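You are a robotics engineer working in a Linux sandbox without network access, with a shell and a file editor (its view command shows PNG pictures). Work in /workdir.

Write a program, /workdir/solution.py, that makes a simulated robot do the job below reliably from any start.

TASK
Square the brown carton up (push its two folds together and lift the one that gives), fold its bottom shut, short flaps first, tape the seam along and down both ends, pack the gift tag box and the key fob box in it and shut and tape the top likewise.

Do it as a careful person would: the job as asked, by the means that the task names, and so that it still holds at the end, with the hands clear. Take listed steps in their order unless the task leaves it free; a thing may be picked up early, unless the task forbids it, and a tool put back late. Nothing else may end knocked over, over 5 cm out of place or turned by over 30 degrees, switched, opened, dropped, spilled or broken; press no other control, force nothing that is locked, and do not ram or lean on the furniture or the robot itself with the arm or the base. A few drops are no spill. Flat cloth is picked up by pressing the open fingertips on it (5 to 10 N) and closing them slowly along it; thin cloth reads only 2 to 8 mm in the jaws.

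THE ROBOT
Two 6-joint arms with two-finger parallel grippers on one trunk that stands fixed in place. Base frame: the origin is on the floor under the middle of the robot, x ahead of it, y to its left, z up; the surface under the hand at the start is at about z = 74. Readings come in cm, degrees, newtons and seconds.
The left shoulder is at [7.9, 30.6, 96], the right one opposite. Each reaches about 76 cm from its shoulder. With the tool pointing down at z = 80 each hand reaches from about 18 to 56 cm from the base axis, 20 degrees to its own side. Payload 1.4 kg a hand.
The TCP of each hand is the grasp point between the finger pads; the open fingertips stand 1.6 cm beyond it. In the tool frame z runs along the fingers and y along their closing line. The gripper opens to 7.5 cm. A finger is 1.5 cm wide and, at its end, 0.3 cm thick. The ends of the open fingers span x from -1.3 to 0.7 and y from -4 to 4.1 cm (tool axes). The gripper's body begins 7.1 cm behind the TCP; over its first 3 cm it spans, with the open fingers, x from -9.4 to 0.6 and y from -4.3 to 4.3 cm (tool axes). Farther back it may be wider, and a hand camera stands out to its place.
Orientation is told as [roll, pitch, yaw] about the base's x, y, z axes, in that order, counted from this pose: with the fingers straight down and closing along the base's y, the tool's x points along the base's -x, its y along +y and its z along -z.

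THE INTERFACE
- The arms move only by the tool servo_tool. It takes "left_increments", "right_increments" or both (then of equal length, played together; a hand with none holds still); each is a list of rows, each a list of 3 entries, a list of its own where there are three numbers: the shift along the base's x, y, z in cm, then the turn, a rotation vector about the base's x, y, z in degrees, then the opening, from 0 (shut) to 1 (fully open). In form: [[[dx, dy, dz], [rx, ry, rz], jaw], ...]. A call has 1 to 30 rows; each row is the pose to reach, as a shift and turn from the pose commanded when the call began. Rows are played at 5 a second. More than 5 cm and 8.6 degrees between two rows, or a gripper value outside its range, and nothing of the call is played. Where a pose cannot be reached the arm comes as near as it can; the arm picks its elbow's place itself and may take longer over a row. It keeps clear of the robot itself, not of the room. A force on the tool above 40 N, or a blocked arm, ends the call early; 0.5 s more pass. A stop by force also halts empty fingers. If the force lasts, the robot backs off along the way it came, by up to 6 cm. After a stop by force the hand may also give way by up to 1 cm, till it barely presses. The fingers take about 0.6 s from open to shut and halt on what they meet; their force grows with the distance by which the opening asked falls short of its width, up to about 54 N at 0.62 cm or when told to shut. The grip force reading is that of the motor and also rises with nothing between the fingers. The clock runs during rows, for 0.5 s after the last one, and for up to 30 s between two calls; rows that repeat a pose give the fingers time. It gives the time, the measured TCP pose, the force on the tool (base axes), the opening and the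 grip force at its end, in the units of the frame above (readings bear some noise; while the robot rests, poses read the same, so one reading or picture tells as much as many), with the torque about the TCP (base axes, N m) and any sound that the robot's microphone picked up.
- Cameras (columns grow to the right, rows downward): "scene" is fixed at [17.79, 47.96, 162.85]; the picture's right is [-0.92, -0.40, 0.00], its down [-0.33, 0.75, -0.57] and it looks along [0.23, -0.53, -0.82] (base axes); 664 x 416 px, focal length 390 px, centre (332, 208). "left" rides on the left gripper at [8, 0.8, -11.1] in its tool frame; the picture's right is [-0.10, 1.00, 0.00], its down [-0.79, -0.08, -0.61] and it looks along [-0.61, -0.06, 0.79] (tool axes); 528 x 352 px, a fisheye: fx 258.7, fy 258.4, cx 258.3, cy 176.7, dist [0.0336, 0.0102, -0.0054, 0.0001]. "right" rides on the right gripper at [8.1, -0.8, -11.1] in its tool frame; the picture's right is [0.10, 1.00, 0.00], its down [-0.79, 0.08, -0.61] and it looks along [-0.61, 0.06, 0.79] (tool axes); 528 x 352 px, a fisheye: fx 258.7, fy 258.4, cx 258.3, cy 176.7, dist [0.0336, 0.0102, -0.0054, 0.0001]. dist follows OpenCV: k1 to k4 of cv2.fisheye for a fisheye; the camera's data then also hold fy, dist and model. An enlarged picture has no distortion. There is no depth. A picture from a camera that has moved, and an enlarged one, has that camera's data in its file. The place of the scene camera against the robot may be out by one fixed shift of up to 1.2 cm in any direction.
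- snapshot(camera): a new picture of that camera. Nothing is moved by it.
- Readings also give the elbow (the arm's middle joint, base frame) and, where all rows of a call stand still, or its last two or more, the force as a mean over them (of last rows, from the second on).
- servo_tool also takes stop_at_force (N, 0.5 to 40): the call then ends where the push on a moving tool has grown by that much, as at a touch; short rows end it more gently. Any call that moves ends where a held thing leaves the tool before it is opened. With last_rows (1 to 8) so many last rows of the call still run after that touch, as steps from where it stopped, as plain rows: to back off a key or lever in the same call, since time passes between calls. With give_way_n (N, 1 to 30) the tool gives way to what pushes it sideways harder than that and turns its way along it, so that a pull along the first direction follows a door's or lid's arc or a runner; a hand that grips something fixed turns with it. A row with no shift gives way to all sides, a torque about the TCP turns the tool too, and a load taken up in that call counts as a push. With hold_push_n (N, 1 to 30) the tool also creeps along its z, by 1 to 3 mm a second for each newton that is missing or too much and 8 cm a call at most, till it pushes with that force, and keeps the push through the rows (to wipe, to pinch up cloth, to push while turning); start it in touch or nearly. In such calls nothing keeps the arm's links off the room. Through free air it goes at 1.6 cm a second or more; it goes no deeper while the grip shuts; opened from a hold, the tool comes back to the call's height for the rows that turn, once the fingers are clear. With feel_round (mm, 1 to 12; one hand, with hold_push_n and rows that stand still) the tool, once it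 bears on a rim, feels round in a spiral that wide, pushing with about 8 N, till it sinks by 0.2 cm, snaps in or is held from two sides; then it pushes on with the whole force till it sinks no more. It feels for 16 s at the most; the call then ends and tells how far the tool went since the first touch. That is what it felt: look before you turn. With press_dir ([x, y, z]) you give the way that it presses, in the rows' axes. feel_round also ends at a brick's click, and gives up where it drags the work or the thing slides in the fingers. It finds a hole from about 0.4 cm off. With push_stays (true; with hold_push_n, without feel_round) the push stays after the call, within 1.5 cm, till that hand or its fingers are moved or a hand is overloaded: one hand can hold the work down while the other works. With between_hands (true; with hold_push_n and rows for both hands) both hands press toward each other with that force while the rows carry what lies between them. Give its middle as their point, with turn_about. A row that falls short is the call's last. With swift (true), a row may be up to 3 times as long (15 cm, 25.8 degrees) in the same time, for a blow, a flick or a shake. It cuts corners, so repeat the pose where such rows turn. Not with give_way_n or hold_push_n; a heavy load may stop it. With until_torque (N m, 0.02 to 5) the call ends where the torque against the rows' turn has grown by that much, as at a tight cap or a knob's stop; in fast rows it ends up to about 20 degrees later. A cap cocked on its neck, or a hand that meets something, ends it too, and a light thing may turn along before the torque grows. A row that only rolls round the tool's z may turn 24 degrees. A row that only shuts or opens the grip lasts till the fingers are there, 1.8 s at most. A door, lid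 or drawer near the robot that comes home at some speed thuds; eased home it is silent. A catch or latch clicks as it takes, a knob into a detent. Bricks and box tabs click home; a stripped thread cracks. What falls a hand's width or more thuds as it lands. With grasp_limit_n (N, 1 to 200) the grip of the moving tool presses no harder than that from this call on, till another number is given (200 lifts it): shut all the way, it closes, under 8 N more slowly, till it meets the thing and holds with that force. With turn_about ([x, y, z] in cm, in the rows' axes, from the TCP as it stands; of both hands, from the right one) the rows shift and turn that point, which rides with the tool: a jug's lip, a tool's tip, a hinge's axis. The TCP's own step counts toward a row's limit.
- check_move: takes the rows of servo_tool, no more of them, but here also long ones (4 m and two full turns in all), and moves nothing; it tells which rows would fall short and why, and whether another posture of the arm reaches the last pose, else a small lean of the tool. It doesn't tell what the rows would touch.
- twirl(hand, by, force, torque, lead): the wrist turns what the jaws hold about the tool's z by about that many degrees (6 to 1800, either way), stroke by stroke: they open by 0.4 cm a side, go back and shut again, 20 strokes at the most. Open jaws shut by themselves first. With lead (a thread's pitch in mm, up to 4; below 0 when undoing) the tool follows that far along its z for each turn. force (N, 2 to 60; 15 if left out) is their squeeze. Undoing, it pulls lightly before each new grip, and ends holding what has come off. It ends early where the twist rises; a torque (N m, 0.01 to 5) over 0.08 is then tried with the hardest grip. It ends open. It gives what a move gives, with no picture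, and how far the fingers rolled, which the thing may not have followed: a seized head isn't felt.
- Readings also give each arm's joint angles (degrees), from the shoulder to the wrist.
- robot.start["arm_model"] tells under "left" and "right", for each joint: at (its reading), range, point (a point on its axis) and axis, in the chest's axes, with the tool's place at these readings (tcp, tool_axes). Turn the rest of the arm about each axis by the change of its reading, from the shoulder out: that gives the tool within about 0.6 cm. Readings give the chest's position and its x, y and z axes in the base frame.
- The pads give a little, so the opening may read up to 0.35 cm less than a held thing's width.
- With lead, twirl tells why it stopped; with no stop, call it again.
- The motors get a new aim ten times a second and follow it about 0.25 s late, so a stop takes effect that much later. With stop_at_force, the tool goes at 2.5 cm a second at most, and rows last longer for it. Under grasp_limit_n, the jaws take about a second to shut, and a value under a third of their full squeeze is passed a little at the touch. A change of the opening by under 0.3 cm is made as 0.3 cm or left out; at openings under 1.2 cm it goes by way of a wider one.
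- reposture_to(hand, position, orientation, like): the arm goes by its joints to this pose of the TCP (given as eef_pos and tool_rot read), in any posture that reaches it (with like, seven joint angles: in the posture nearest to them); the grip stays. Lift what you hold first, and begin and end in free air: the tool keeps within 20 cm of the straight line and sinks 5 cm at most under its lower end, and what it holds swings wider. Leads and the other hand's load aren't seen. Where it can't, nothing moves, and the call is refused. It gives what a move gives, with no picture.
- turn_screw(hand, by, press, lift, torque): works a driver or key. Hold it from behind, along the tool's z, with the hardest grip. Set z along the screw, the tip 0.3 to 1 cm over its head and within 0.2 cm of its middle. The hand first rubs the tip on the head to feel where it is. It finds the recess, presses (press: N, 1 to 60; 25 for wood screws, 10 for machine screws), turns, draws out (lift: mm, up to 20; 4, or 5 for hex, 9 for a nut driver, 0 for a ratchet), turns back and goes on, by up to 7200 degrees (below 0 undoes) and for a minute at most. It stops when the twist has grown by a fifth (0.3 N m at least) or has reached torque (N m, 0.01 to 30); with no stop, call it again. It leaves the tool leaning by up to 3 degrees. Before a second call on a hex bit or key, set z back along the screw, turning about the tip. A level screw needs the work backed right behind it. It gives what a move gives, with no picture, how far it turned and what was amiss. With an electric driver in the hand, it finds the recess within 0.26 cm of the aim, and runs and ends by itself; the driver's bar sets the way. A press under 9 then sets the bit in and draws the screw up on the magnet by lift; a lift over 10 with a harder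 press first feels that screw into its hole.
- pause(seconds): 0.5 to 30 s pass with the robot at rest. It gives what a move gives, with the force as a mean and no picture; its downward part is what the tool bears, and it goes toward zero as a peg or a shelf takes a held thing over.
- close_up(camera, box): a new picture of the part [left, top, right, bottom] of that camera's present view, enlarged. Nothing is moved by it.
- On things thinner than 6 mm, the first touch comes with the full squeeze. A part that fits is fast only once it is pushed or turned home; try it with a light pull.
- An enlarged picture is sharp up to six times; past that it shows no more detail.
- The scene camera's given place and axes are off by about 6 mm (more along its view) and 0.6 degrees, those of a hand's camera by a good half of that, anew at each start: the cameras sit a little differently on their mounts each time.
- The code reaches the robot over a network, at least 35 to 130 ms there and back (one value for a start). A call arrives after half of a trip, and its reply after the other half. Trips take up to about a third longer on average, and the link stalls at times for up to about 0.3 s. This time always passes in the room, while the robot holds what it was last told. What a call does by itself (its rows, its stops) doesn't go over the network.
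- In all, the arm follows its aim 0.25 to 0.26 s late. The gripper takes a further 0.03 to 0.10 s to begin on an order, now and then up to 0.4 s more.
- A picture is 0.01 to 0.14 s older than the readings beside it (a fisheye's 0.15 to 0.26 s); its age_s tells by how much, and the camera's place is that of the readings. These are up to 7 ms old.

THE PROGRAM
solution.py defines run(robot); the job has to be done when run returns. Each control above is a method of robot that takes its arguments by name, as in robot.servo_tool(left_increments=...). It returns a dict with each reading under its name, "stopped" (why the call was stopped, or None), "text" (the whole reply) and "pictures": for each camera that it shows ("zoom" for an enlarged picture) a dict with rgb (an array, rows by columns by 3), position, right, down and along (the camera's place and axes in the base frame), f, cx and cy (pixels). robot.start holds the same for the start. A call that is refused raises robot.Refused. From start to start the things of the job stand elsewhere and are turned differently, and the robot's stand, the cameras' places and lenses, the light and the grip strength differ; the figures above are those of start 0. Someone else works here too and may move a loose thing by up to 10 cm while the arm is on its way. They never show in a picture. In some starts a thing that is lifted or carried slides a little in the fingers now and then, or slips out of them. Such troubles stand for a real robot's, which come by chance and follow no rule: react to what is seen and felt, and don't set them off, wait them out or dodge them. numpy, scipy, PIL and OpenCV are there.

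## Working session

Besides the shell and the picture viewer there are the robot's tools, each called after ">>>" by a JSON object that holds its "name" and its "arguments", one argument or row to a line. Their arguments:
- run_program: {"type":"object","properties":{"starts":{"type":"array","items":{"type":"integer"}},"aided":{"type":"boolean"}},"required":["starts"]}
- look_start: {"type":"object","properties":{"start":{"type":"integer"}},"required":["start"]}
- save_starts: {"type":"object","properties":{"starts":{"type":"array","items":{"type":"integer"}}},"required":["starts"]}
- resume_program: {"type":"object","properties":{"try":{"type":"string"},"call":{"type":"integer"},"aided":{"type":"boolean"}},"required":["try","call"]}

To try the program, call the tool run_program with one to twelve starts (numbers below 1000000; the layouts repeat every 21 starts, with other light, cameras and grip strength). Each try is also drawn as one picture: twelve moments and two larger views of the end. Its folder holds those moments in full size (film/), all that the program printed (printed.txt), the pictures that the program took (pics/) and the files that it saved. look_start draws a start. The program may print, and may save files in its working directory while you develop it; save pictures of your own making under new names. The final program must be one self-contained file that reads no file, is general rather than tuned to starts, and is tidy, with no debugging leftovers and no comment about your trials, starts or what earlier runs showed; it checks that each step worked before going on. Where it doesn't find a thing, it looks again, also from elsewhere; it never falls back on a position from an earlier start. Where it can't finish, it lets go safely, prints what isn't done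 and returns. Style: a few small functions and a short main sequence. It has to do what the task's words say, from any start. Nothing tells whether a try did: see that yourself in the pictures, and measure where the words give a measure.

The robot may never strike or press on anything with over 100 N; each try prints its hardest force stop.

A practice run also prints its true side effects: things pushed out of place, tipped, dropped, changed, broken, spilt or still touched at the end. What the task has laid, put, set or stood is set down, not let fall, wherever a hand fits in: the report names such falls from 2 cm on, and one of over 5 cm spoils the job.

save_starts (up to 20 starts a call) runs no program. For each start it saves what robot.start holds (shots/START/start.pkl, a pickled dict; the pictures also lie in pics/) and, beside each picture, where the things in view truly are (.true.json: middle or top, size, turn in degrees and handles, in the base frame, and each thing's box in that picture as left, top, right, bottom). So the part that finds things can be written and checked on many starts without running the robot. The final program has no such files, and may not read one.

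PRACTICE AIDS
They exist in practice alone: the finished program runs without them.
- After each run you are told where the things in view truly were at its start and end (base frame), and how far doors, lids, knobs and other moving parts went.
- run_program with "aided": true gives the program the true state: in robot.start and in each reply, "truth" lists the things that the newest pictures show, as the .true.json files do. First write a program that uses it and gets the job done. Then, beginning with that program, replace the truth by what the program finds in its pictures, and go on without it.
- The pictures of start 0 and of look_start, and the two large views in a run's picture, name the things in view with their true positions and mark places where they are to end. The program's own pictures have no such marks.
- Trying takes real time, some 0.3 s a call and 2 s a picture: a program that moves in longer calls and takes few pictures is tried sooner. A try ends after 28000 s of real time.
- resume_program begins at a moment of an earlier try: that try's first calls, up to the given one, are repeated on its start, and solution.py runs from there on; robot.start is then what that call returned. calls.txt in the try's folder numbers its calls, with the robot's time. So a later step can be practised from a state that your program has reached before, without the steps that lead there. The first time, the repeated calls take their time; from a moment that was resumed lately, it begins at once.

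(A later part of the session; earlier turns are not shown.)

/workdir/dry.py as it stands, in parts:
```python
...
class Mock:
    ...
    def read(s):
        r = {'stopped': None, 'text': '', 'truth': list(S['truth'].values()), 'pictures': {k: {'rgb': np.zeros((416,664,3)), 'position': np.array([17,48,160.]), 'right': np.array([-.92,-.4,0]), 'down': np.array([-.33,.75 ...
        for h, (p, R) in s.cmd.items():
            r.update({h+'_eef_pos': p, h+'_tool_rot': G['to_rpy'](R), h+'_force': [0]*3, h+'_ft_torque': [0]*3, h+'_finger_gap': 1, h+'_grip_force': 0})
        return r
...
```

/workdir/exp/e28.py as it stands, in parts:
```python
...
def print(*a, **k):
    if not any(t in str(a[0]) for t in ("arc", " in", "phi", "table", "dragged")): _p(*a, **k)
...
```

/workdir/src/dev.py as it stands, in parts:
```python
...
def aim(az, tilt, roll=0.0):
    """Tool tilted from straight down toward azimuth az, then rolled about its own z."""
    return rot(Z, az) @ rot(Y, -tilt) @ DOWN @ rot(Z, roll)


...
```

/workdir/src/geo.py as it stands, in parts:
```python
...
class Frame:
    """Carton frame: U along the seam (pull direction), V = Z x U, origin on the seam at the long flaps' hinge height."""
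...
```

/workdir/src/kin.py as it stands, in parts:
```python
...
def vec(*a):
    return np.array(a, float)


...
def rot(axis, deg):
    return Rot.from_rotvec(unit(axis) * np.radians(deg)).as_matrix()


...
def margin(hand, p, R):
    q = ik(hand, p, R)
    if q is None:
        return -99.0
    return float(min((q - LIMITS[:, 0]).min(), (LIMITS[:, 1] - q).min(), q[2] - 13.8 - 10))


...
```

View /workdir/tmp/m.png

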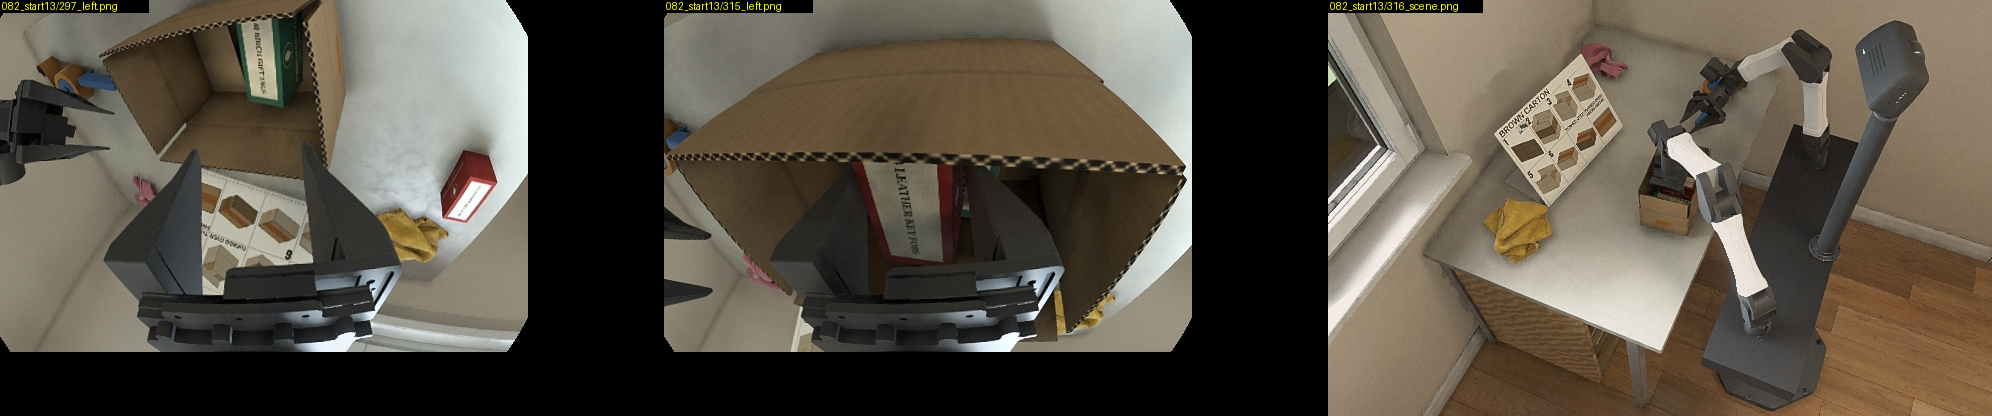

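```bash
cd /workdir && cat src/kin.py src/dev.py src/more.py; tail -40 runs/082_start13/calls.txt | cut -c1-150; cat mk.sh dry.py
```

```text
import numpy as np
import cv2
from scipy.spatial.transform import Rotation as Rot
np.set_printoptions(precision=2, suppress=True, linewidth=160)

DOWN = np.diag([-1.0, 1.0, -1.0])
X, Y, Z = np.eye(3)


def vec(*a):
    return np.array(a, float)


def unit(v):
    return np.asarray(v, float) / np.linalg.norm(v)


def rot(axis, deg):
    return Rot.from_rotvec(unit(axis) * np.radians(deg)).as_matrix()


def rotvec(R):
    return Rot.from_matrix(R).as_rotvec(degrees=True)


def from_rotvec(v):
    return Rot.from_rotvec(v, degrees=True).as_matrix()


def from_rpy(rpy):
    return Rot.from_euler("xyz", rpy, degrees=True).as_matrix() @ DOWN


def to_rpy(R):
    return Rot.from_matrix(R @ DOWN.T).as_euler("xyz", degrees=True)


def tool_axes(z, x=None, y=None):
    z = unit(z)
    if x is None:
        x = np.cross(y, z)
    x = unit(x - z * (z @ x))
    return np.column_stack([x, np.cross(z, x), z])


LIMITS = np.array([[-148, 148], [-88, 118], [2, 175], [-88, 88], [-88, 88], [-118, 118]], float)


def base_of(hand):
    return vec(6, 30 if hand == "left" else -30, 96)


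def joints_of(hand, reading):
    a = reading
    s = -1 if hand == "left" else 1
    return vec(s * a[0], a[1], a[3], a[4], s * (a[5] - 90), s * a[6])


def reading_of(hand, q):
    s = -1 if hand == "left" else 1
    return [s * q[0], q[1], 0.0, q[2], q[3], 90 + s * q[4], s * q[5]]


def fk(hand, q):
    R = rot(Z, q[0]); p = base_of(hand) + R @ vec(2, 0, 0); pts = [p]
    R = R @ rot(Y, q[1]); p = p + R @ vec(0, 0, 26.4); pts.append(p)
    R = R @ rot(Y, q[2] - 90); p = p + R @ vec(24.5, 0, 6); pts.append(p)
    R = R @ rot(Y, q[3]); p = p + R @ vec(7.4, 0, 0); pts.append(p)
    R = R @ rot(Z, -q[4]) @ rot(X, q[5]) @ np.array([[0, 0, 1], [0, 1, 0], [-1, 0, 0.]])
    p = p + R @ vec(4.4, 0, 16.63); pts.append(p)
    return p, R, np.array(pts)


def ik(hand, p, R):
    """Joint angles for a tool pose, or None when it is out of the arm's length."""
    w = p - R @ vec(4.4, 0, 16.63) - base_of(hand)
    q1 = np.degrees(np.arctan2(w[1], w[0]))
    A = rot(Z, -q1)
    z, w = A @ R[:, 2], A @ w
    q5 = -np.degrees(np.arcsin(np.clip(z[1], -1, 1)))
    pitch = np.degrees(np.arctan2(-z[2], z[0]))
    B = rot(Y, pitch) @ rot(Z, -q5)
    y = B.T @ A @ R[:, 1]
    q6 = np.degrees(np.arctan2(y[2], y[1]))
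    j = w - rot(Y, pitch) @ vec(7.4, 0, 0) - vec(2, 0, 0)
    d, a, b = np.hypot(j[0], j[2]), 26.4, np.hypot(24.5, 6)
    if not abs(a - b) < d < a + b:
        return None
    q2 = np.degrees(np.arctan2(j[0], j[2]) - np.arccos((a * a + d * d - b * b) / (2 * a * d)))
    q3 = np.degrees(np.pi - np.arccos((a * a + b * b - d * d) / (2 * a * b)) + np.arctan2(6, 24.5))
    q4 = (pitch - q2 - q3 + 90 + 180) % 360 - 180
    return vec(q1, q2, q3, q4, q5, q6)


def margin(hand, p, R):
    q = ik(hand, p, R)
    if q is None:
        return -99.0
    return float(min((q - LIMITS[:, 0]).min(), (LIMITS[:, 1] - q).min(), q[2] - 13.8 - 10))


def project(cam, pts):
    d = np.asarray(pts, float) - cam["position"]
    x, y, z = d @ cam["right"], d @ cam["down"], d @ cam["along"]
    if cam.get("model") == "fisheye":
        r = np.hypot(x, y) + 1e-9
        t = np.arctan2(r, z)
        k = cam["dist"]
        s = t * (1 + t**2 * (k[0] + t**2 * (k[1] + t**2 * (k[2] + t**2 * k[3])))) / r
    else:
        s = 1 / np.maximum(z, 1e-3)
    return np.stack([cam["cx"] + cam["f"] * x * s, cam["cy"] + cam.get("fy", cam["f"]) * y * s], -1)


def rays(cam, px):
    px = np.asarray(px, float)
    x, y = (px[..., 0] - cam["cx"]) / cam["f"], (px[..., 1] - cam["cy"]) / cam.get("fy", cam["f"])
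    z = np.ones_like(x)
    if cam.get("model") == "fisheye":
        r = np.hypot(x, y) + 1e-9
        k, t = cam["dist"], r
        for _ in range(8):
            t = r / (1 + t**2 * (k[0] + t**2 * (k[1] + t**2 * (k[2] + t**2 * k[3]))))
        x, y, z = x * np.sin(t) / r, y * np.sin(t) / r, np.cos(t)
    d = x[..., None] * cam["right"] + y[..., None] * cam["down"] + z[..., None] * cam["along"]
    return d / np.linalg.norm(d, axis=-1, keepdims=True)


def on_plane(cam, px, height):
    d = rays(cam, px)
    return cam["position"] + d * ((height - cam["position"][2]) / d[..., 2])[..., None]


class Dev:
    def __init__(self, robot):
        self.robot = robot
        self.n = 0
        self.take(robot.start)
        self.cmd = {h: (self.p[h].copy(), self.R[h].copy()) for h in ("left", "right")}
        self.jaw = {h: (1.0 if self.r[h + "_finger_gap"] > 7.3 else 0.0) for h in ("left", "right")}
        self.mem = {}
        self.log = {}
        if "STATE" in globals():
            self.n = STATE["n"]
            self.cmd = {h: (np.array(v[0]), np.array(v[1])) for h, v in STATE["cmd"].items()}
            self.jaw = STATE["jaw"]
            self.mem = STATE["mem"]
            self.truth = {**STATE["truth"], **getattr(self, "truth", {})}

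    def save(self):
        import json
        self.log[self.n] = json.loads(json.dumps({"n": self.n, "cmd": self.cmd, "jaw": self.jaw, "mem": self.mem, "truth": getattr(self, "truth", {}),
              "p": self.p, "R": self.R}, default=lambda a: a.tolist()))
        json.dump(self.log, open("state.json", "w"))

    def take(self, r):
        if "left_eef_pos" in r:
            self.r = r
            self.p = {h: np.array(r[h + "_eef_pos"], float) for h in ("left", "right")}
            self.R = {h: from_rpy(r[h + "_tool_rot"]) for h in ("left", "right")}
        if r.get("truth"):
            self.seen = {t["name"]: t for t in r["truth"]}
            self.truth = {**getattr(self, "truth", {}), **self.seen}
        return r

    def call(self, name, **kw):
        self.n += 1
        r = self.take(getattr(self.robot, name)(**kw))
        self.save()
        return r

    def show(self, tag, hands=("left", "right")):
        for h in hands:
            r = self.r
            print(f"[{self.n}] {tag} {h[0]} p", self.p[h], "rpy", to_rpy(self.R[h]), "err", self.p[h] - self.cmd[h][0], rotvec(self.R[h] @ self.cmd[h][1].T).round(1),
                  "F", r[h + "_force"], "T", r[h + "_ft_torque"], "gap", r[h + "_finger_gap"], r[h + "_grip_force"], r["stopped"] or "")

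    def path(self, ways, step=2.0, turn=6.0, tag=None, hold=0, **kw):
        """ways: {hand: [(p, R, jaw), ...]}; all lists equally long."""
        hands = list(ways)
        rows = {h: [] for h in hands}
        cur = {h: (*self.cmd[h], self.jaw[h]) for h in hands}
        for k in range(len(ways[hands[0]])):
            nxt = {}
            for h in hands:
                w = list(ways[h][k]) + [None] * 2
                nxt[h] = tuple(cur[h][i] if w[i] is None else w[i] for i in range(3))
            n = max(max(np.linalg.norm(nxt[h][0] - cur[h][0]) / step, np.linalg.norm(rotvec(nxt[h][1] @ cur[h][1].T)) / turn) for h in hands)
            n = max(1, int(np.ceil(n - 1e-6)))
            for h in hands:
                w = rotvec(nxt[h][1] @ cur[h][1].T)
                for i in range(1, n + 1):
                    rows[h].append((cur[h][0] + (nxt[h][0] - cur[h][0]) * i / n, from_rotvec(w * i / n) @ cur[h][1], nxt[h][2]))
            cur = nxt
        for h in hands:
            rows[h] += [rows[h][-1]] * hold
        r = None
        while rows[hands[0]]:
            args = {}
            m = 0
            while m < min(30, len(rows[hands[0]])) and all(np.linalg.norm(rotvec(rows[h][m][1] @ self.cmd[h][1].T)) < 170 for h in hands):
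                m += 1
            for h in hands:
                p0, R0 = self.cmd[h]
                part, rows[h] = rows[h][:m], rows[h][m:]
                args[h + "_increments"] = [[(p - p0).tolist(), rotvec(R @ R0.T).tolist(), float(j)] for p, R, j in part]
                self.cmd[h], self.jaw[h] = (part[-1][0].copy(), part[-1][1].copy()), part[-1][2]
            r = self.call("servo_tool", **args, **kw)
            if "short" in r["text"].split("truth")[0]:
                print("SHORT", self.n, [l for l in r["text"].split("\n") if "short" in l][:2])
                raise SystemExit
            if r["stopped"]:
                for h in hands:
                    self.cmd[h] = (self.p[h].copy(), self.R[h].copy())
                self.save()
                break
        if tag:
            self.show(tag, hands)
        return r

    def go(self, h, p=None, R=None, jaw=None, **kw):
        return self.path({h: [(None if p is None else np.array(p, float), R, jaw)]}, **kw)

    def rel(self, h, d, w=None, jaw=None, **kw):
        return self.go(h, self.cmd[h][0] + np.array(d, float), None if w is None else from_rotvec(w) @ self.cmd[h][1], jaw, **kw)

    def snap(self, cam="scene"):
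        return self.call("snapshot", camera=cam)["pictures"][cam]

    def zoom(self, cam, box):
        return self.call("close_up", camera=cam, box=[int(b) for b in box])["pictures"]["zoom"]

    def zoom_at(self, pts, cam, name="scene", pad=5):
        px = project(cam, np.array(pts, float))
        lo, hi = px.min(0) - pad, px.max(0) + pad
        H, W = cam["rgb"].shape[:2]
        return self.zoom(name, [max(0, lo[0]), max(0, lo[1]), min(W, hi[0]), min(H, hi[1])])

    def tell(self, *keys):
        for n, t in self.seen.items():
            if not keys or any(k in n for k in keys):
                print("     ", n.replace("brown carton", "C"), {k: v for k, v in t.items() if k in ("centre", "top", "yaw", "tilt", "now", "pivot", "axis", "handles", "foot_top_z") or k not in ("name", "size", "moves", "shut_open", "box")})


def cube(c, r):
    r = np.ones(3) * r
    return [np.array(c) + r * vec(a, b, d) for a in (-1, 1) for b in (-1, 1) for d in (-1, 1)]


def aim(az, tilt, roll=0.0):
    """Tool tilted from straight down toward azimuth az, then rolled about its own z."""
    return rot(Z, az) @ rot(Y, -tilt) @ DOWN @ rot(Z, roll)


def tcp_for(tip, R):
    return np.array(tip, float) - R @ vec(-0.3, 0, 1.6)


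def angles(d):
    return {"".join(w[0] for w in n.split()[2:]).upper(): t["now"] for n, t in sorted(d.seen.items()) if "now" in t}


CAL = {6: {"right": [0.07, -0.53, 0.57, -1.58, 0.18, 1.87], "left": [-0.1, 0.6, 0.2, 1.0, -2.2, -0.9]},
       13: {"right": [-0.7, 0.2, -0.14, 0.4, -1.25, 0.8], "left": [1.4, 1.3, -0.46, 1.7, 2.35, 1.3]}}
SID = 6


def to_read(h, p, R):
    q = ik(h, np.array(p, float), R)
    assert q is not None, ("unreachable", h, p, to_rpy(R))
    assert margin(h, np.array(p, float), R) > 0, ("limit", h, p, q)
    return fk(h, q - CAL[SID][h])[:2]


def to_true(h, p, R):
    return fk(h, ik(h, np.array(p, float), R) + CAL[SID][h])[:2]


def tgo(d, h, p, R, jaw=None, **kw):
    return d.go(h, *to_read(h, p, R), jaw, **kw)


def tpath(d, ways, **kw):
    return d.path({h: [(*to_read(h, w[0], w[1]), w[2] if len(w) > 2 else None) for w in ws] for h, ws in ways.items()}, **kw)


def touch(d, h, direction=-Z, depth=3.0, step=0.4, lag=0.45):
    for k in range(int(depth / step)):
        d.rel(h, np.array(direction) * step, step=0.2)
        e = (d.cmd[h][0] - d.p[h]) @ direction
        if e > lag:
            break
    return d.p[h].copy()


def look_pose(target, az, elev, dist, h="left"):
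    """Tool pose whose camera looks at target from that direction."""
    along = rot(Z, az) @ rot(Y, elev) @ X
    R = aim(az, 90 - elev - 37.6)
    return np.array(target, float) - along * dist - R @ vec(8, 0, -11.1), R


ROLLER = vec(23.55, -3.35, 0)


def gun_axes(u, alpha):
    a = np.radians(alpha)
    xg, yg = -np.cos(a) * u - np.sin(a) * Z, -np.sin(a) * u + np.cos(a) * Z
    return np.column_stack([xg, yg, np.cross(xg, yg)])


def gun_tool(roller, G, grasp):
    gp, gR = grasp
    return np.array(roller, float) + G @ (np.array(gp) - ROLLER), G @ np.array(gR)


def qerr(d, h):
    return ik(h, *d.cmd[h]) - ik(h, d.p[h], d.R[h])


def jac(h, q, point):
    p, R, P = fk(h, q)
    a = rot(Z, q[0]) @ Y
    a5 = -(rot(Z, q[0]) @ rot(Y, q[1] + q[2] - 90 + q[3]) @ Z)
    axes = [Z, a, a, a, a5, R[:, 2]]
    org = [base_of(h), P[0], P[1], P[2], P[3], P[3]]
    return np.array([np.cross(x, point - o) for x, o in zip(axes, org)]) / 100, np.array(axes)


K = vec(80, 80, 80, 10, 10, 10)
GUN_COM, GUN_W = vec(11, 1.2, 0), 4.3


def loaded(h, p, R, loads):
    """Command pose such that the hand sits at true p, R under the loads [(point, force)]."""
    q = ik(h, np.array(p, float), R)
    assert q is not None, ("unreachable", h, p, to_rpy(R))
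    tau = sum(jac(h, q, pt)[0] @ np.array(f, float) for pt, f in loads)
    qc = q - CAL[SID][h] - np.degrees(tau / K)
    assert np.all(qc > LIMITS[:, 0]) and np.all(qc < LIMITS[:, 1]), ("limit", qc)
    return fk(h, qc)[:2]


def gun_cmd(d, roller, G, push=(0, 0, 0)):
    p, R = gun_tool(roller, G, d.mem["grasp"])
    roller = np.array(roller, float)
    return loaded("right", p, R, [(roller + G @ (GUN_COM - ROLLER), -Z * GUN_W), (roller, -np.array(push, float))])


def gun_now(d):
    gp, gR = map(np.array, d.mem["grasp"])
    p, R = to_true("right", d.p["right"], d.R["right"])
    G = R @ gR.T
    roller = p + G @ (ROLLER - gp)
    q = ik("right", p, R)
    tau = -np.radians(qerr(d, "right")) * K - jac("right", q, roller + G @ (GUN_COM - ROLLER))[0] @ (-Z * GUN_W)
    W = 1 / vec(.5, .6, .5, .08, .08, .06)
    F = np.linalg.lstsq(jac("right", q, roller)[0] * W[:, None], tau * W, rcond=None)[0]
    return roller, G, F


def gun_show(d, tag):
    roller, G, F = gun_now(d)
    print(f"[{d.n}] {tag} roller", roller.round(1), "alpha", round(np.degrees(np.arctan2(-G[2, 0], G[2, 1])), 1), "axis", G[:, 2].round(2), "Fext", F.round(1), d.r["right_finger_gap"], d.r["stopped"] or "",
          [l for l in d.r["text"].split("\n") if "sound" in l or "hear" in l] or "")


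TIP = vec(-0.3, 0, 1.6)


OFF = {"left": TIP, "right": TIP}


def tip_cmd(h, tip, R, push=(0, 0, 0), jaw=None):
    return (*loaded(h, np.array(tip, float) - R @ OFF[h], R, [(np.array(tip, float), -np.array(push, float))]), jaw)


def tip_now(d, h):
    p, R = to_true(h, d.p[h], d.R[h])
    tip = p + R @ OFF[h]
    q = ik(h, p, R)
    W = 1 / vec(.5, .6, .5, .08, .08, .06)
    F = np.linalg.lstsq(jac(h, q, tip)[0] * W[:, None], -np.radians(qerr(d, h)) * K * W, rcond=None)[0]
    return tip, R, F


def tips(d, tag, hands=("left", "right")):
    print(f"[{d.n}] {tag}", *[f"{h[0]} {tip_now(d, h)[0].round(1)} F {tip_now(d, h)[2].round(0)}" for h in hands], d.r["stopped"] or "", "".join(l for l in d.r["text"].split("\n") if "sound" in l or "hear" in l))


def scene_of(d):
    sc = {k: np.array(v) for k, v in d.mem["sc"].items()}; sc["rgb"] = np.zeros((416, 664, 3))
    return sc


def body(d):
    t = d.truth["brown carton"]
    return {k: t[k] for k in ("centre", "yaw", "tilt")}



def settle(d, goals, n=4, tol=0.04):
    """goals: {hand: (tip, R)}; nudges the command until the measured tip is there."""
    off = {h: np.zeros(3) for h in goals}
    for k in range(n):
        d.path({h: [tip_cmd(h, g[0] + off[h], g[1])] for h, g in goals.items()}, step=0.5, hold=1)
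        e = {h: g[0] - tip_now(d, h)[0] for h, g in goals.items()}
        if max(abs(x[2]) for x in e.values()) < tol: break
        for h in goals: off[h] += e[h] * 0.9
    return off


def glide(d, goals, **kw):
    """Joint-space move to the command poses {hand: (p, R, jaw)}."""
    ways = {}
    for h, g in goals.items():
        q0, q1 = ik(h, *d.cmd[h]), ik(h, g[0], g[1])
        ways[h] = [(*fk(h, q0 + (q1 - q0) * t)[:2], g[2] if len(g) > 2 else None) for t in np.linspace(0, 1, 7)[1:]]
    return d.path(ways, **{"step": 3, "turn": 8, **kw})
214 430.1 s servo_tool
215 431.8 s servo_tool
216 437.2 s servo_tool
217 439.0 s servo_tool
218 440.3 s servo_tool
219 441.9 s servo_tool
220 444.8 s servo_tool
221 447.4 s servo_tool
222 449.5 s servo_tool
223 452.1 s servo_tool
224 455.8 s servo_tool
225 457.0 s servo_tool
226 458.6 s servo_tool
227 460.4 s servo_tool
228 462.8 s servo_tool
229 469.0 s servo_tool
230 471.5 s servo_tool
231 473.7 s servo_tool
232 475.8 s servo_tool
233 477.8 s servo_tool
234 481.8 s servo_tool
235 481.8 s snapshot
236 484.8 s servo_tool
237 486.7 s servo_tool
238 488.9 s servo_tool
239 491.4 s servo_tool
240 494.8 s servo_tool
241 496.0 s servo_tool
242 497.5 s servo_tool
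243 499.5 s servo_tool
244 501.9 s servo_tool
245 508.4 s servo_tool
246 509.4 s servo_tool
247 511.8 s servo_tool
248 514.0 s servo_tool
249 516.1 s servo_tool
250 517.5 s servo_tool
251 519.6 s servo_tool
252 519.7 s snapshot
253 519.8 s snapshot
#!/bin/bash
# mk.sh exp.py [run call]
cd /workdir
cat src/kin.py src/dev.py > solution.py
cat src/more.py src/geo.py >> solution.py
if [ -n "$2" ]; then python3 - "$2" "$3" >> solution.py <<'PY'
import sys,json,glob
f=glob.glob(f'/workdir/runs/{int(sys.argv[1]):03d}_*/**/state.json',recursive=True)[0]
print('STATE =',repr(json.load(open(f))[sys.argv[2]]))
PY
fi
cat "$1" >> solution.py
if [ -n "$2" ]; then python3 dry.py 2>&1 | tail -12; fi
"""Kinematic dry run of solution.py (resume states only): reports rows outside the joint limits."""
import runpy, numpy as np, os, io, contextlib, sys
os.chdir('/workdir/tmp')
G = runpy.run_path('/workdir/solution.py'); S = G['STATE']
class Mock:
    def __init__(s):
        s.cmd = {h: (np.array(v[0]), np.array(v[1])) for h, v in S['cmd'].items()}; s.n = S['n']; s.start = s.read(); s.rows = 0
    def read(s):
        r = {'stopped': None, 'text': '', 'truth': list(S['truth'].values()), 'pictures': {k: {'rgb': np.zeros((416,664,3)), 'position': np.array([17,48,160.]), 'right': np.array([-.92,-.4,0]), 'down': np.array([-.33,.75,-.57]), 'along': np.array([.23,-.53,-.82]), 'f': 390, 'cx': 332, 'cy': 208} for k in ('scene','left','right','zoom')}}
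        for h, (p, R) in s.cmd.items():
            r.update({h+'_eef_pos': p, h+'_tool_rot': G['to_rpy'](R), h+'_force': [0]*3, h+'_ft_torque': [0]*3, h+'_finger_gap': 1, h+'_grip_force': 0})
        return r
    def servo_tool(s, **k):
        s.n += 1
        for h in s.cmd:
            if h+'_increments' in k:
                p0, R0 = s.cmd[h]; worst = (99,)
                for dp, w, j in k[h+'_increments']:
                    s.cmd[h] = (p0 + dp, G['from_rotvec'](w) @ R0)
                    m = G['margin'](h, *s.cmd[h])
                    if m < worst[0]: worst = (m, s.cmd[h][0], G['ik'](h, *s.cmd[h]))
                if worst[0] < 3: print('  call', s.n, h, 'margin', *worst, file=sys.stderr)
        return s.read()
    def __getattr__(s, name):
        def f(**k):
            s.n += 1
            return s.read()
        return f
with contextlib.redirect_stdout(io.StringIO()):
    m = Mock(); G['run'](m)
print('dry ok, calls to', m.n)
```

View /workdir/runs/082_start13/film.png

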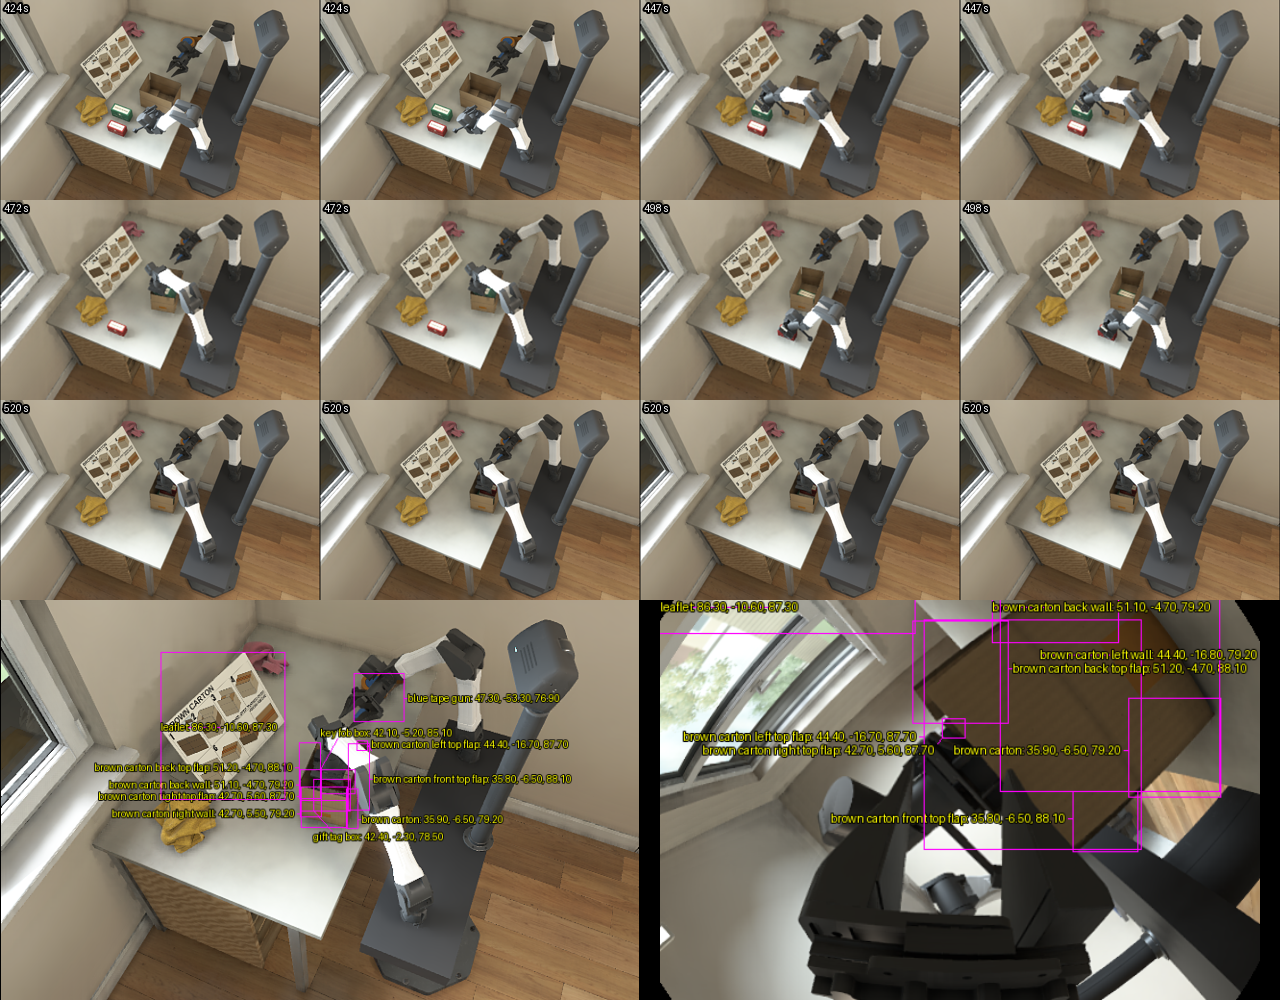

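```bash
cd /workdir && cat tmp/lib.py; cat > tmp/s7.py <<'E'
exec(open('/workdir/tmp/lib.py').read())
for c in ((44,2),(42,5),(40,6),(41,9)):
  C=Frame(vec(*c,79.2),90)
  for name,size,off,t in (("g",(5.2,12.5,7.5),3.2,4),("r",(5,11,6),2.8,0)):
    for u,zb in ((-2,22),(8,22),(-3,13),(-7,1),(0,1)):
        res=[]
        for psi in (0,8,15,22,30):
          for t2 in (0,6,12):
            Q = rot(C.V, psi) @ rot(C.U, -t2)
            b = C(u, 0, 0); b[2] = 74 + zb
            p,R=b + Q @ (Z * (size[2] + .1) + C.V * off), Q @ aim(C.az - 90, t)
            m=margin('left',p,R)
            if m>6: res.append((psi,t2,round(m)))
        print(c,name,u,zb,res[:5])
E
python3 tmp/s7.py
```

```text
exec(open('/workdir/src/kin.py').read()+open('/workdir/src/dev.py').read()+open('/workdir/src/more.py').read()+open('/workdir/src/geo.py').read())
(44, 2) g -2 22 [(8, 12, 9), (15, 6, 8), (15, 12, 19), (22, 0, 6), (22, 6, 18)]
(44, 2) g 8 22 [(0, 12, 10), (8, 6, 7), (8, 12, 17), (15, 6, 13), (15, 12, 22)]
(44, 2) g -3 13 [(0, 6, 8), (0, 12, 20), (8, 0, 10), (8, 6, 21), (8, 12, 31)]
(44, 2) g -7 1 [(0, 0, 14), (0, 6, 28), (0, 12, 38), (8, 0, 31), (8, 6, 41)]
(44, 2) g 0 1 [(0, 0, 29), (0, 6, 39), (0, 12, 48), (8, 0, 39), (8, 6, 49)]
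(44, 2) r -2 22 [(15, 12, 16), (22, 6, 15), (22, 12, 25), (30, 0, 13), (30, 6, 25)]
(44, 2) r 8 22 [(0, 12, 7), (8, 12, 14), (15, 6, 10), (15, 12, 20), (22, 6, 15)]
(44, 2) r -3 13 [(0, 12, 17), (8, 6, 18), (8, 12, 28), (15, 0, 16), (15, 6, 27)]
(44, 2) r -7 1 [(0, 6, 23), (0, 12, 34), (8, 0, 25), (8, 6, 37), (8, 12, 47)]
(44, 2) r 0 1 [(0, 0, 25), (0, 6, 35), (0, 12, 45), (8, 0, 35), (8, 6, 45)]
(42, 5) g -2 22 [(8, 12, 14), (15, 6, 13), (15, 12, 22), (22, 0, 11), (22, 6, 21)]
(42, 5) g 8 22 [(0, 12, 13), (8, 6, 10), (8, 12, 19), (15, 6, 14), (15, 12, 23)]
(42, 5) g -3 13 [(0, 0, 6), (0, 6, 17), (0, 12, 26), (8, 0, 17), (8, 6, 26)]
(42, 5) g -7 1 [(0, 0, 26), (0, 6, 36), (0, 12, 45), (8, 0, 38), (8, 6, 47)]
(42, 5) g 0 1 [(0, 0, 35), (0, 6, 44), (0, 12, 53), (8, 0, 44), (8, 6, 53)]
(42, 5) r -2 22 [(8, 12, 12), (15, 6, 11), (15, 12, 20), (22, 0, 8), (22, 6, 18)]
(42, 5) r 8 22 [(0, 12, 11), (8, 6, 8), (8, 12, 17), (15, 6, 12), (15, 12, 21)]
(42, 5) r -3 13 [(0, 6, 14), (0, 12, 23), (8, 0, 14), (8, 6, 24), (8, 12, 33)]
(42, 5) r -7 1 [(0, 0, 22), (0, 6, 33), (0, 12, 42), (8, 0, 34), (8, 6, 44)]
(42, 5) r 0 1 [(0, 0, 32), (0, 6, 41), (0, 12, 50), (8, 0, 40), (8, 6, 50)]
(40, 6) g -2 22 [(0, 12, 7), (8, 6, 8), (8, 12, 16), (15, 0, 6), (15, 6, 15)]
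(40, 6) g 8 22 [(0, 12, 14), (8, 6, 11), (8, 12, 19), (15, 0, 7), (15, 6, 15)]
(40, 6) g -3 13 [(0, 0, 11), (0, 6, 20), (0, 12, 28), (8, 0, 20), (8, 6, 29)]
(40, 6) g -7 1 [(0, 0, 31), (0, 6, 40), (0, 12, 48), (8, 0, 42), (8, 6, 50)]
(40, 6) g 0 1 [(0, 0, 39), (0, 6, 47), (0, 12, 55), (8, 0, 47), (8, 6, 55)]
(40, 6) r -2 22 [(8, 12, 15), (15, 6, 13), (15, 12, 22), (22, 0, 11), (22, 6, 21)]
(40, 6) r 8 22 [(0, 12, 13), (8, 6, 10), (8, 12, 18), (15, 6, 14), (15, 12, 22)]
(40, 6) r -3 13 [(0, 0, 9), (0, 6, 18), (0, 12, 26), (8, 0, 18), (8, 6, 27)]
(40, 6) r -7 1 [(0, 0, 28), (0, 6, 37), (0, 12, 45), (8, 0, 38), (8, 6, 47)]
(40, 6) r 0 1 [(0, 0, 36), (0, 6, 45), (0, 12, 53), (8, 0, 44), (8, 6, 53)]
(41, 9) g -2 22 [(0, 12, 9), (8, 6, 8), (8, 12, 17), (15, 6, 15), (15, 12, 24)]
(41, 9) g 8 22 [(0, 6, 7), (0, 12, 15), (8, 6, 11), (8, 12, 19), (15, 6, 14)]
(41, 9) g -3 13 [(0, 0, 13), (0, 6, 22), (0, 12, 30), (8, 0, 21), (8, 6, 29)]
(41, 9) g -7 1 [(0, 0, 33), (0, 6, 42), (0, 12, 51), (8, 0, 43), (8, 6, 52)]
(41, 9) g 0 1 [(0, 0, 40), (0, 6, 49), (0, 12, 57), (8, 0, 47), (8, 6, 56)]
(41, 9) r -2 22 [(0, 12, 7), (8, 6, 6), (8, 12, 16), (15, 6, 13), (15, 12, 22)]
(41, 9) r 8 22 [(0, 12, 13), (8, 6, 9), (8, 12, 18), (15, 6, 12), (15, 12, 21)]
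(41, 9) r -3 13 [(0, 0, 10), (0, 6, 20), (0, 12, 28), (8, 0, 19), (8, 6, 27)]
(41, 9) r -7 1 [(0, 0, 30), (0, 6, 39), (0, 12, 48), (8, 0, 40), (8, 6, 49)]
(41, 9) r 0 1 [(0, 0, 37), (0, 6, 46), (0, 12, 55), (8, 0, 44), (8, 6, 53)]
```

```bash
cd /workdir && for f in e22 e35 e42 e44 e46 e47 e48 e49 e51; do echo "#### $f"; cat exp/$f.py; done; ls exp | tail -8
```

```text
#### e22
SID = 13
def run(robot):
    d = Dev(robot)
    d.mem["sc"] = {k: v for k, v in robot.start["pictures"]["scene"].items() if k != "rgb"}
    shift_box(d, "key fob box", -45, 35, (63, 30), 0)
    shift_box(d, "gift tag box", 21, 45, (65, 19), 0)
    tgo(d, "left", vec(42, 22, 92), aim(0, 10))
    drag(d, (43, 0)); d.tell("box"); square_up(d)
    d.snap(); c, A, th, fl = true_carton(d)
    both = lambda *a, **k: {h: [squeeze_pose(h, *a, cone0=33, ang=24, **k)] for h in ("left", "right")}
    yaw = np.degrees(np.arctan2(A[1, 1], A[0, 1]))
    Q = rot(Z, yaw)
    d.path(both(c + Z * 2, Q, 0, gap=4)); d.path(both(c, Q, 0, gap=2), step=1)
    d.path(both(c, Q, 0, F=8), step=0.7); tips(d, "grip"); true_carton(d)
    m2 = vec(41, -1, 0)
    for phi in (0, 10, 20, 30, 40, 50, 60, 70, 80, 90):
        p = c + (m2 - c) * phi / 90; p[2] = 75.2 + 7.85 * np.cos(np.radians(phi)) + 12.65 * np.sin(np.radians(phi))
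        d.path(both(p, rot(Z, yaw * (1 - phi / 90)), phi, F=8), step=0.7, turn=4); tips(d, f"phi {phi}")
        if abs(true_carton(d)[2] - 90) > 10: return
    p[2] = 86.6
    d.path(both(p, np.eye(3), 90, F=8), step=0.5); tips(d, "down"); true_carton(d)
    d.path(both(p, np.eye(3), 90, gap=1.5), step=0.7); tips(d, "off")
    d.snap(); true_carton(d)
#### e35
SID = 13
def run(robot):
    d = Dev(robot)
    c = vec(43.3,-2.8,81.85)
    def both(p, phi, cone, ang=24, **k): return {h: [squeeze_pose(h, p, np.eye(3), phi, cone0=cone, ang=ang, **k)] for h in ("left", "right")}
    d.path(both(c, 0, 33, F=8), step=0.7)
    d.path(both(c, 0, 33, gap=.6), step=0.7)
    CONE, ANG, F = 31, 12, 6
    d.path(both(c, 0, CONE, ANG, gap=.6), step=0.7)
    d.path(both(c, 0, CONE, ANG, F=F), step=0.7); true_carton(d)
    m2 = vec(44, 0, 0)
    for phi in (0, 15, 30, 45, 60, 75, 90):
        p = c + (m2 - c) * phi / 90; p[2] = 75.7 + 7.85 * np.cos(np.radians(phi)) + 12.65 * np.sin(np.radians(phi))
        d.path(both(p, phi, CONE, ANG, F=F), step=0.7, turn=4); tips(d, f"phi {phi}")
        if abs(true_carton(d)[2] - 90) > 10: return
    p[2] = 86.6
    d.path(both(p, 90, CONE, ANG, F=F), step=0.5); tips(d, "down"); true_carton(d)
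    d.path(both(p, 90, CONE, ANG, gap=1.5), step=0.7); tips(d, "off")
    d.snap(); true_carton(d)
#### e42
SID = 13
def run(robot):
    d = Dev(robot)
    c, A, th, fl = true_carton(d)
    S = {"left": 1, "right": -1}
    d.path({h: [(d.cmd[h][0] + Y*s*6 + Z*5, None, 0)] for h, s in S.items()})
    g = d.truth["blue tape gun"]; h0, y0 = vec(*g["handles"][0]), g["yaw"]; d.mem["gun0"] = (h0, y0)
    take_gun(d, h0, y0, 30, 0)
    h1, y1 = vec(47, -40, 0), -105
    d.path({"right": [gun_cmd(d, *gun_lying(h0 + (h1-h0)*t, y0 + (y1-y0)*t, 1.0)) for t in np.linspace(0,1,7)]}, step=1.5, turn=5)
    lay_gun(d, h1, y1)
    glide(d, {"right": (vec(42, -32, 97), aim(45, 55), 0)})
    short_flaps(d, c)
    d.path({h: [(d.cmd[h][0] + Y*s*8 + Z*5, None, .45)] for h, s in S.items()})
    c, A, th, fl = true_carton(d)
    yaw_carton(d, c, np.degrees(np.arctan2(A[1,2], A[0,2])), vec(43,-2,c[2]), 60)
    d.snap()
    long_flaps(d, true_frame(d))
    d.snap()
#### e44
SID = 13
def carry(d, C, side, f, c1, az):
    c0 = C.o - Z*5.05; c1 = vec(*c1, c0[2])
    Cs = [Frame(c0 + (c1 - c0) * t, C.az + (az - C.az) * t) for t in np.linspace(0, 1, 5)[1:]]
    tpath(d, {"left": [flap_grip(F, side, f, lift=.3) for F in Cs] + [flap_grip(Cs[-1], side, f)]}, step=1.2, turn=5)
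    print("want", c1, Cs[-1].U); true_carton(d)
    return Cs[-1]
def run(robot):
    d = Dev(robot)
    C = true_frame(d, 90)
    glide(d, {"left": (*to_read("left", *flap_grip(C, -1, 0, back=6)), .45)})
    tgo(d, "left", *flap_grip(C, -1, 0), step=1)
    d.go("left", jaw=0, hold=4)
    for fs in ([0], [15, 30], [45, 60], [70, 80]): roll_flap(d, C, -1, fs)
    d.snap()
    roll_flap(d, C, -1, [70, 55, 42])
    C = carry(d, C, -1, 42, (44, -1), 112)
    d.go("left", jaw=.45, hold=4); tgo(d, "left", *flap_grip(C, -1, 42, back=5)); true_carton(d)
    tpath(d, {"left": [flap_grip(C, 1, 0, back=5), flap_grip(C, 1, 0)]}, step=1.5)
    d.go("left", jaw=0, hold=4)
    for fs in ([0], [15, 30], [45, 60], [70, 80]): roll_flap(d, C, 1, fs)
    roll_flap(d, C, 1, [70, 55, 42])
    C = carry(d, C, 1, 42, (44, -2), 148)
    d.go("left", jaw=.45, hold=4); tgo(d, "left", *flap_grip(C, 1, 42, r=11))
    d.snap(); true_carton(d)
#### e46
SID = 13
def run(robot):
    d = Dev(robot)
    C = true_frame(d)
    shut_long(d, C)
    C = true_frame(d); d.mem["C"] = (C.o - Z*5.05, C.az)
    take_gun(d, (47.1, -40), -105, 18, 1)
    d.path({"right": [gun_cmd(d, *gun_lying((47.1, -40), -105, l)) for l in (1, 9)]}, step=1.5)
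    swing(d, gun_at(d, C, -16, -4.5, 85)); gun_rel(d, C, "pre")
    sc = d.snap(); d.mem["sc"] = {k: v for k, v in sc.items() if k != "rgb"}; d.tell("gun"); true_carton(d)
    d.path({"right": [gun_at(d, C, -12.8, -4.5, 85)]}, step=.6); gun_rel(d, C, "near")
    d.path({"right": [gun_at(d, C, -12.55, -4.5, 85, C.U * 5)]}, step=.5, hold=3); gun_rel(d, C, "press"); true_carton(d)
    for z in (-3, -1.5, 0):
        d.path({"right": [gun_at(d, C, -12.55, z, 85, C.U * 5)]}, step=.5); gun_rel(d, C, "up")
    for a in (30, 60, 90):
        n = C.U * np.cos(np.radians(a)) - Z * np.sin(np.radians(a))
        d.path({"right": [gun_at(d, C, -11.2 - 1.35 * np.cos(np.radians(a)), .2 + 1.35 * np.sin(np.radians(a)), 85, n * 5)]}, step=.5); gun_rel(d, C, "edge")
    for u in (-8, -5, -2):
        d.path({"right": [gun_at(d, C, u, 1.55, 85, -Z * 7)]}, step=.6); gun_rel(d, C, "top")
    d.zoom_at(cube(C(-5, 0, 0), 10), sc); true_carton(d)
#### e47
SID = 13
def run(robot):
    d = Dev(robot)
    C = true_frame(d)
    shut_long(d, C, u=1.5, F=20)
    C = true_frame(d); d.mem["C"] = (C.o - Z*5.05, C.az)
    L = C.of(tip_now(d, "left")[0])
    take_gun(d, (47.1, -40), -105, 18, 1)
    d.path({"right": [gun_cmd(d, *gun_lying((47.1, -40), -105, l)) for l in (1, 9)]}, step=1.5)
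    swing(d, gun_at(d, C, -16, -4.5, 87)); gun_rel(d, C, "pre")
    sc = d.snap(); d.mem["sc"] = {k: v for k, v in sc.items() if k != "rgb"}
    d.path({"right": [gun_at(d, C, -12.8, -4.5, 87)]}, step=.6); gun_rel(d, C, "near")
    for F in (1.5, 3, 4):
        d.path({"right": [gun_at(d, C, -12.55, -4.5, 87, C.U * F)], "left": [hold_cmd(C, L[0], L[2], 3, -Z * 20 - C.U * F * .6)]}, step=.5); gun_rel(d, C, f"press {F}")
    true_carton(d)
    for z in (-3.5, -2.5, -1.5, -.5, .5, 1.5):
        d.path({"right": [gun_at(d, C, -12.55, z, 87, C.U * 3.5)]}, step=.5); gun_rel(d, C, f"up {z}"); true_carton(d)
        if C.of(gun_now(d)[0])[2] > -.6: break
    d.zoom_at(cube(C(-5, 0, 0), 10), sc)
#### e48
SID = 13
def run(robot):
    d = Dev(robot)
    C = Frame(*d.mem["C"]); sc = scene_of(d)
    for u, z, Fu, Fz in ((-12.4, .5, 3.5, 0), (-12.2, 1.3, 2, 0), (-11.6, 1.8, 1, 0), (-10.8, 1.7, 0, 1), (-10.5, 1.5, 0, 5)):
        d.path({"right": [gun_at(d, C, u, z, 87, C.U * Fu - Z * Fz)]}, step=.5); gun_rel(d, C, f"edge {u} {z}")
    true_carton(d)
    if C.of(gun_now(d)[0])[2] < 1: return
    for u in (-9, -7.5, -6):
        d.path({"right": [gun_at(d, C, u, 1.5, 87, -Z * 6)]}, step=.5); gun_rel(d, C, f"top {u}")
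    true_carton(d)
    d.zoom_at(cube(C(-5, 0, 0), 10), sc)
    d.path({"left": [hold_cmd(C, 2, -.2, 3, -Z * 8), hold_cmd(C, 2, -.2, 3), hold_cmd(C, 3, 1.5, 3)]}, step=.6); gun_rel(d, C, "hop"); true_carton(d)
    d.path({"left": [hold_cmd(C, 14, 4, 3)]}, step=1); gun_rel(d, C, "free"); true_carton(d)
    d.zoom_at(cube(C(-2, 0, 0), 12), sc)
    for u, al in ((-3, 75), (0, 60), (4, 45)):
        d.path({"right": [gun_at(d, C, u, 1.5, al, -Z * 6)], "left": [hold_cmd(C, 14 + (u + 6) * .5, 4, 3, v=-(u+6) * 1.5)]}, step=.5); gun_rel(d, C, f"top {u}"); true_carton(d)
    d.zoom_at(cube(C(-2, 0, 0), 12), sc)
#### e49
SID = 13
def run(robot):
    d = Dev(robot)
    C = Frame(*d.mem["C"]); sc = scene_of(d)
    RL = aim(-55, 38)
    hold = lambda z, F=(0, 0, 0): tip_cmd("left", C(-5, -4, z), RL, F, 0)
    for z in (-.8, -1.5, -2.2, -2.9, -3.6, -4.3, -5, -5.7, -6.4, -7.2):
        r = d.path({"right": [gun_at(d, C, 12.45, z, 26, -C.U * 5.5)]}, step=.5); gun_rel(d, C, f"down {z}")
        if r["stopped"]: return
    true_carton(d)
    for u in (12.5, 13.2, 14.5):
        d.path({"right": [gun_at(d, C, u, -7.2, 26)]}, step=.5); gun_rel(d, C, f"off {u}")
    d.call("pause", seconds=3); gun_rel(d, C, "pause")
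    for u, z, v, al in ((15, -6, 0, 34), (16, -4, 2, 40), (16, -2, 4, 40)):
        d.path({"right": [gun_at(d, C, u, z, al, v=v)]}, step=1); gun_rel(d, C, f"side {v}")
    d.path({"left": [hold(.2), hold(4), tip_cmd("left", C(4, -18, 7), RL, jaw=0)]}, step=1); true_carton(d)
    d.zoom_at(cube(C(0, 0, -3), 12), sc)
#### e51
SID = 13
def run(robot):
    d = Dev(robot)
    C = Frame(*d.mem["C"])
    swing(d, (*gun_cmd(d, *gun_lying((47.1, -44), -100, 9)), 0))
    lay_gun(d, (47.1, -44), -100)
    c, A, th, fl = true_carton(d)
    m = vec(c[0], 0, 86.6)
    glide(d, clamp(m + Z * 3, 7.85, 90, 40, gap=12, jaw=1))
    for gap in (7, 4, 2, .7):
        both(d, [clamp(m, 7.85, 90, 40, gap=gap, jaw=1)], step=.8); true_carton(d)
    both(d, [clamp(m, 7.85, 90, 40, F=3, jaw=1)], step=.5); tips(d, "aligned"); c = true_carton(d)[0]
    both(d, [clamp(m, 7.85, 90, 40, gap=1.5, jaw=1)], step=.8)
    m = vec(c[0], 0, 86.0)
    p = quarter(d, m, 7.85, (11.35, 12.0), 46, 122, -1)
    d.snap()
    m = p + X * 1.5
    both(d, [clamp(m, 7.85, k, 13, gap=1.2) for k in (55, 78, 100, 122)], step=2, turn=7)
    p = quarter(d, m, 7.85, (7.55, 11.35), 46, 122, -1)
    both(d, [clamp(p + Z * 6, 7.85, 45, 25, gap=7)])
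    d.snap(); true_carton(d)
e5.py
e50.py
e51.py
e52.py
e6.py
e7.py
e8.py
e9.py
```

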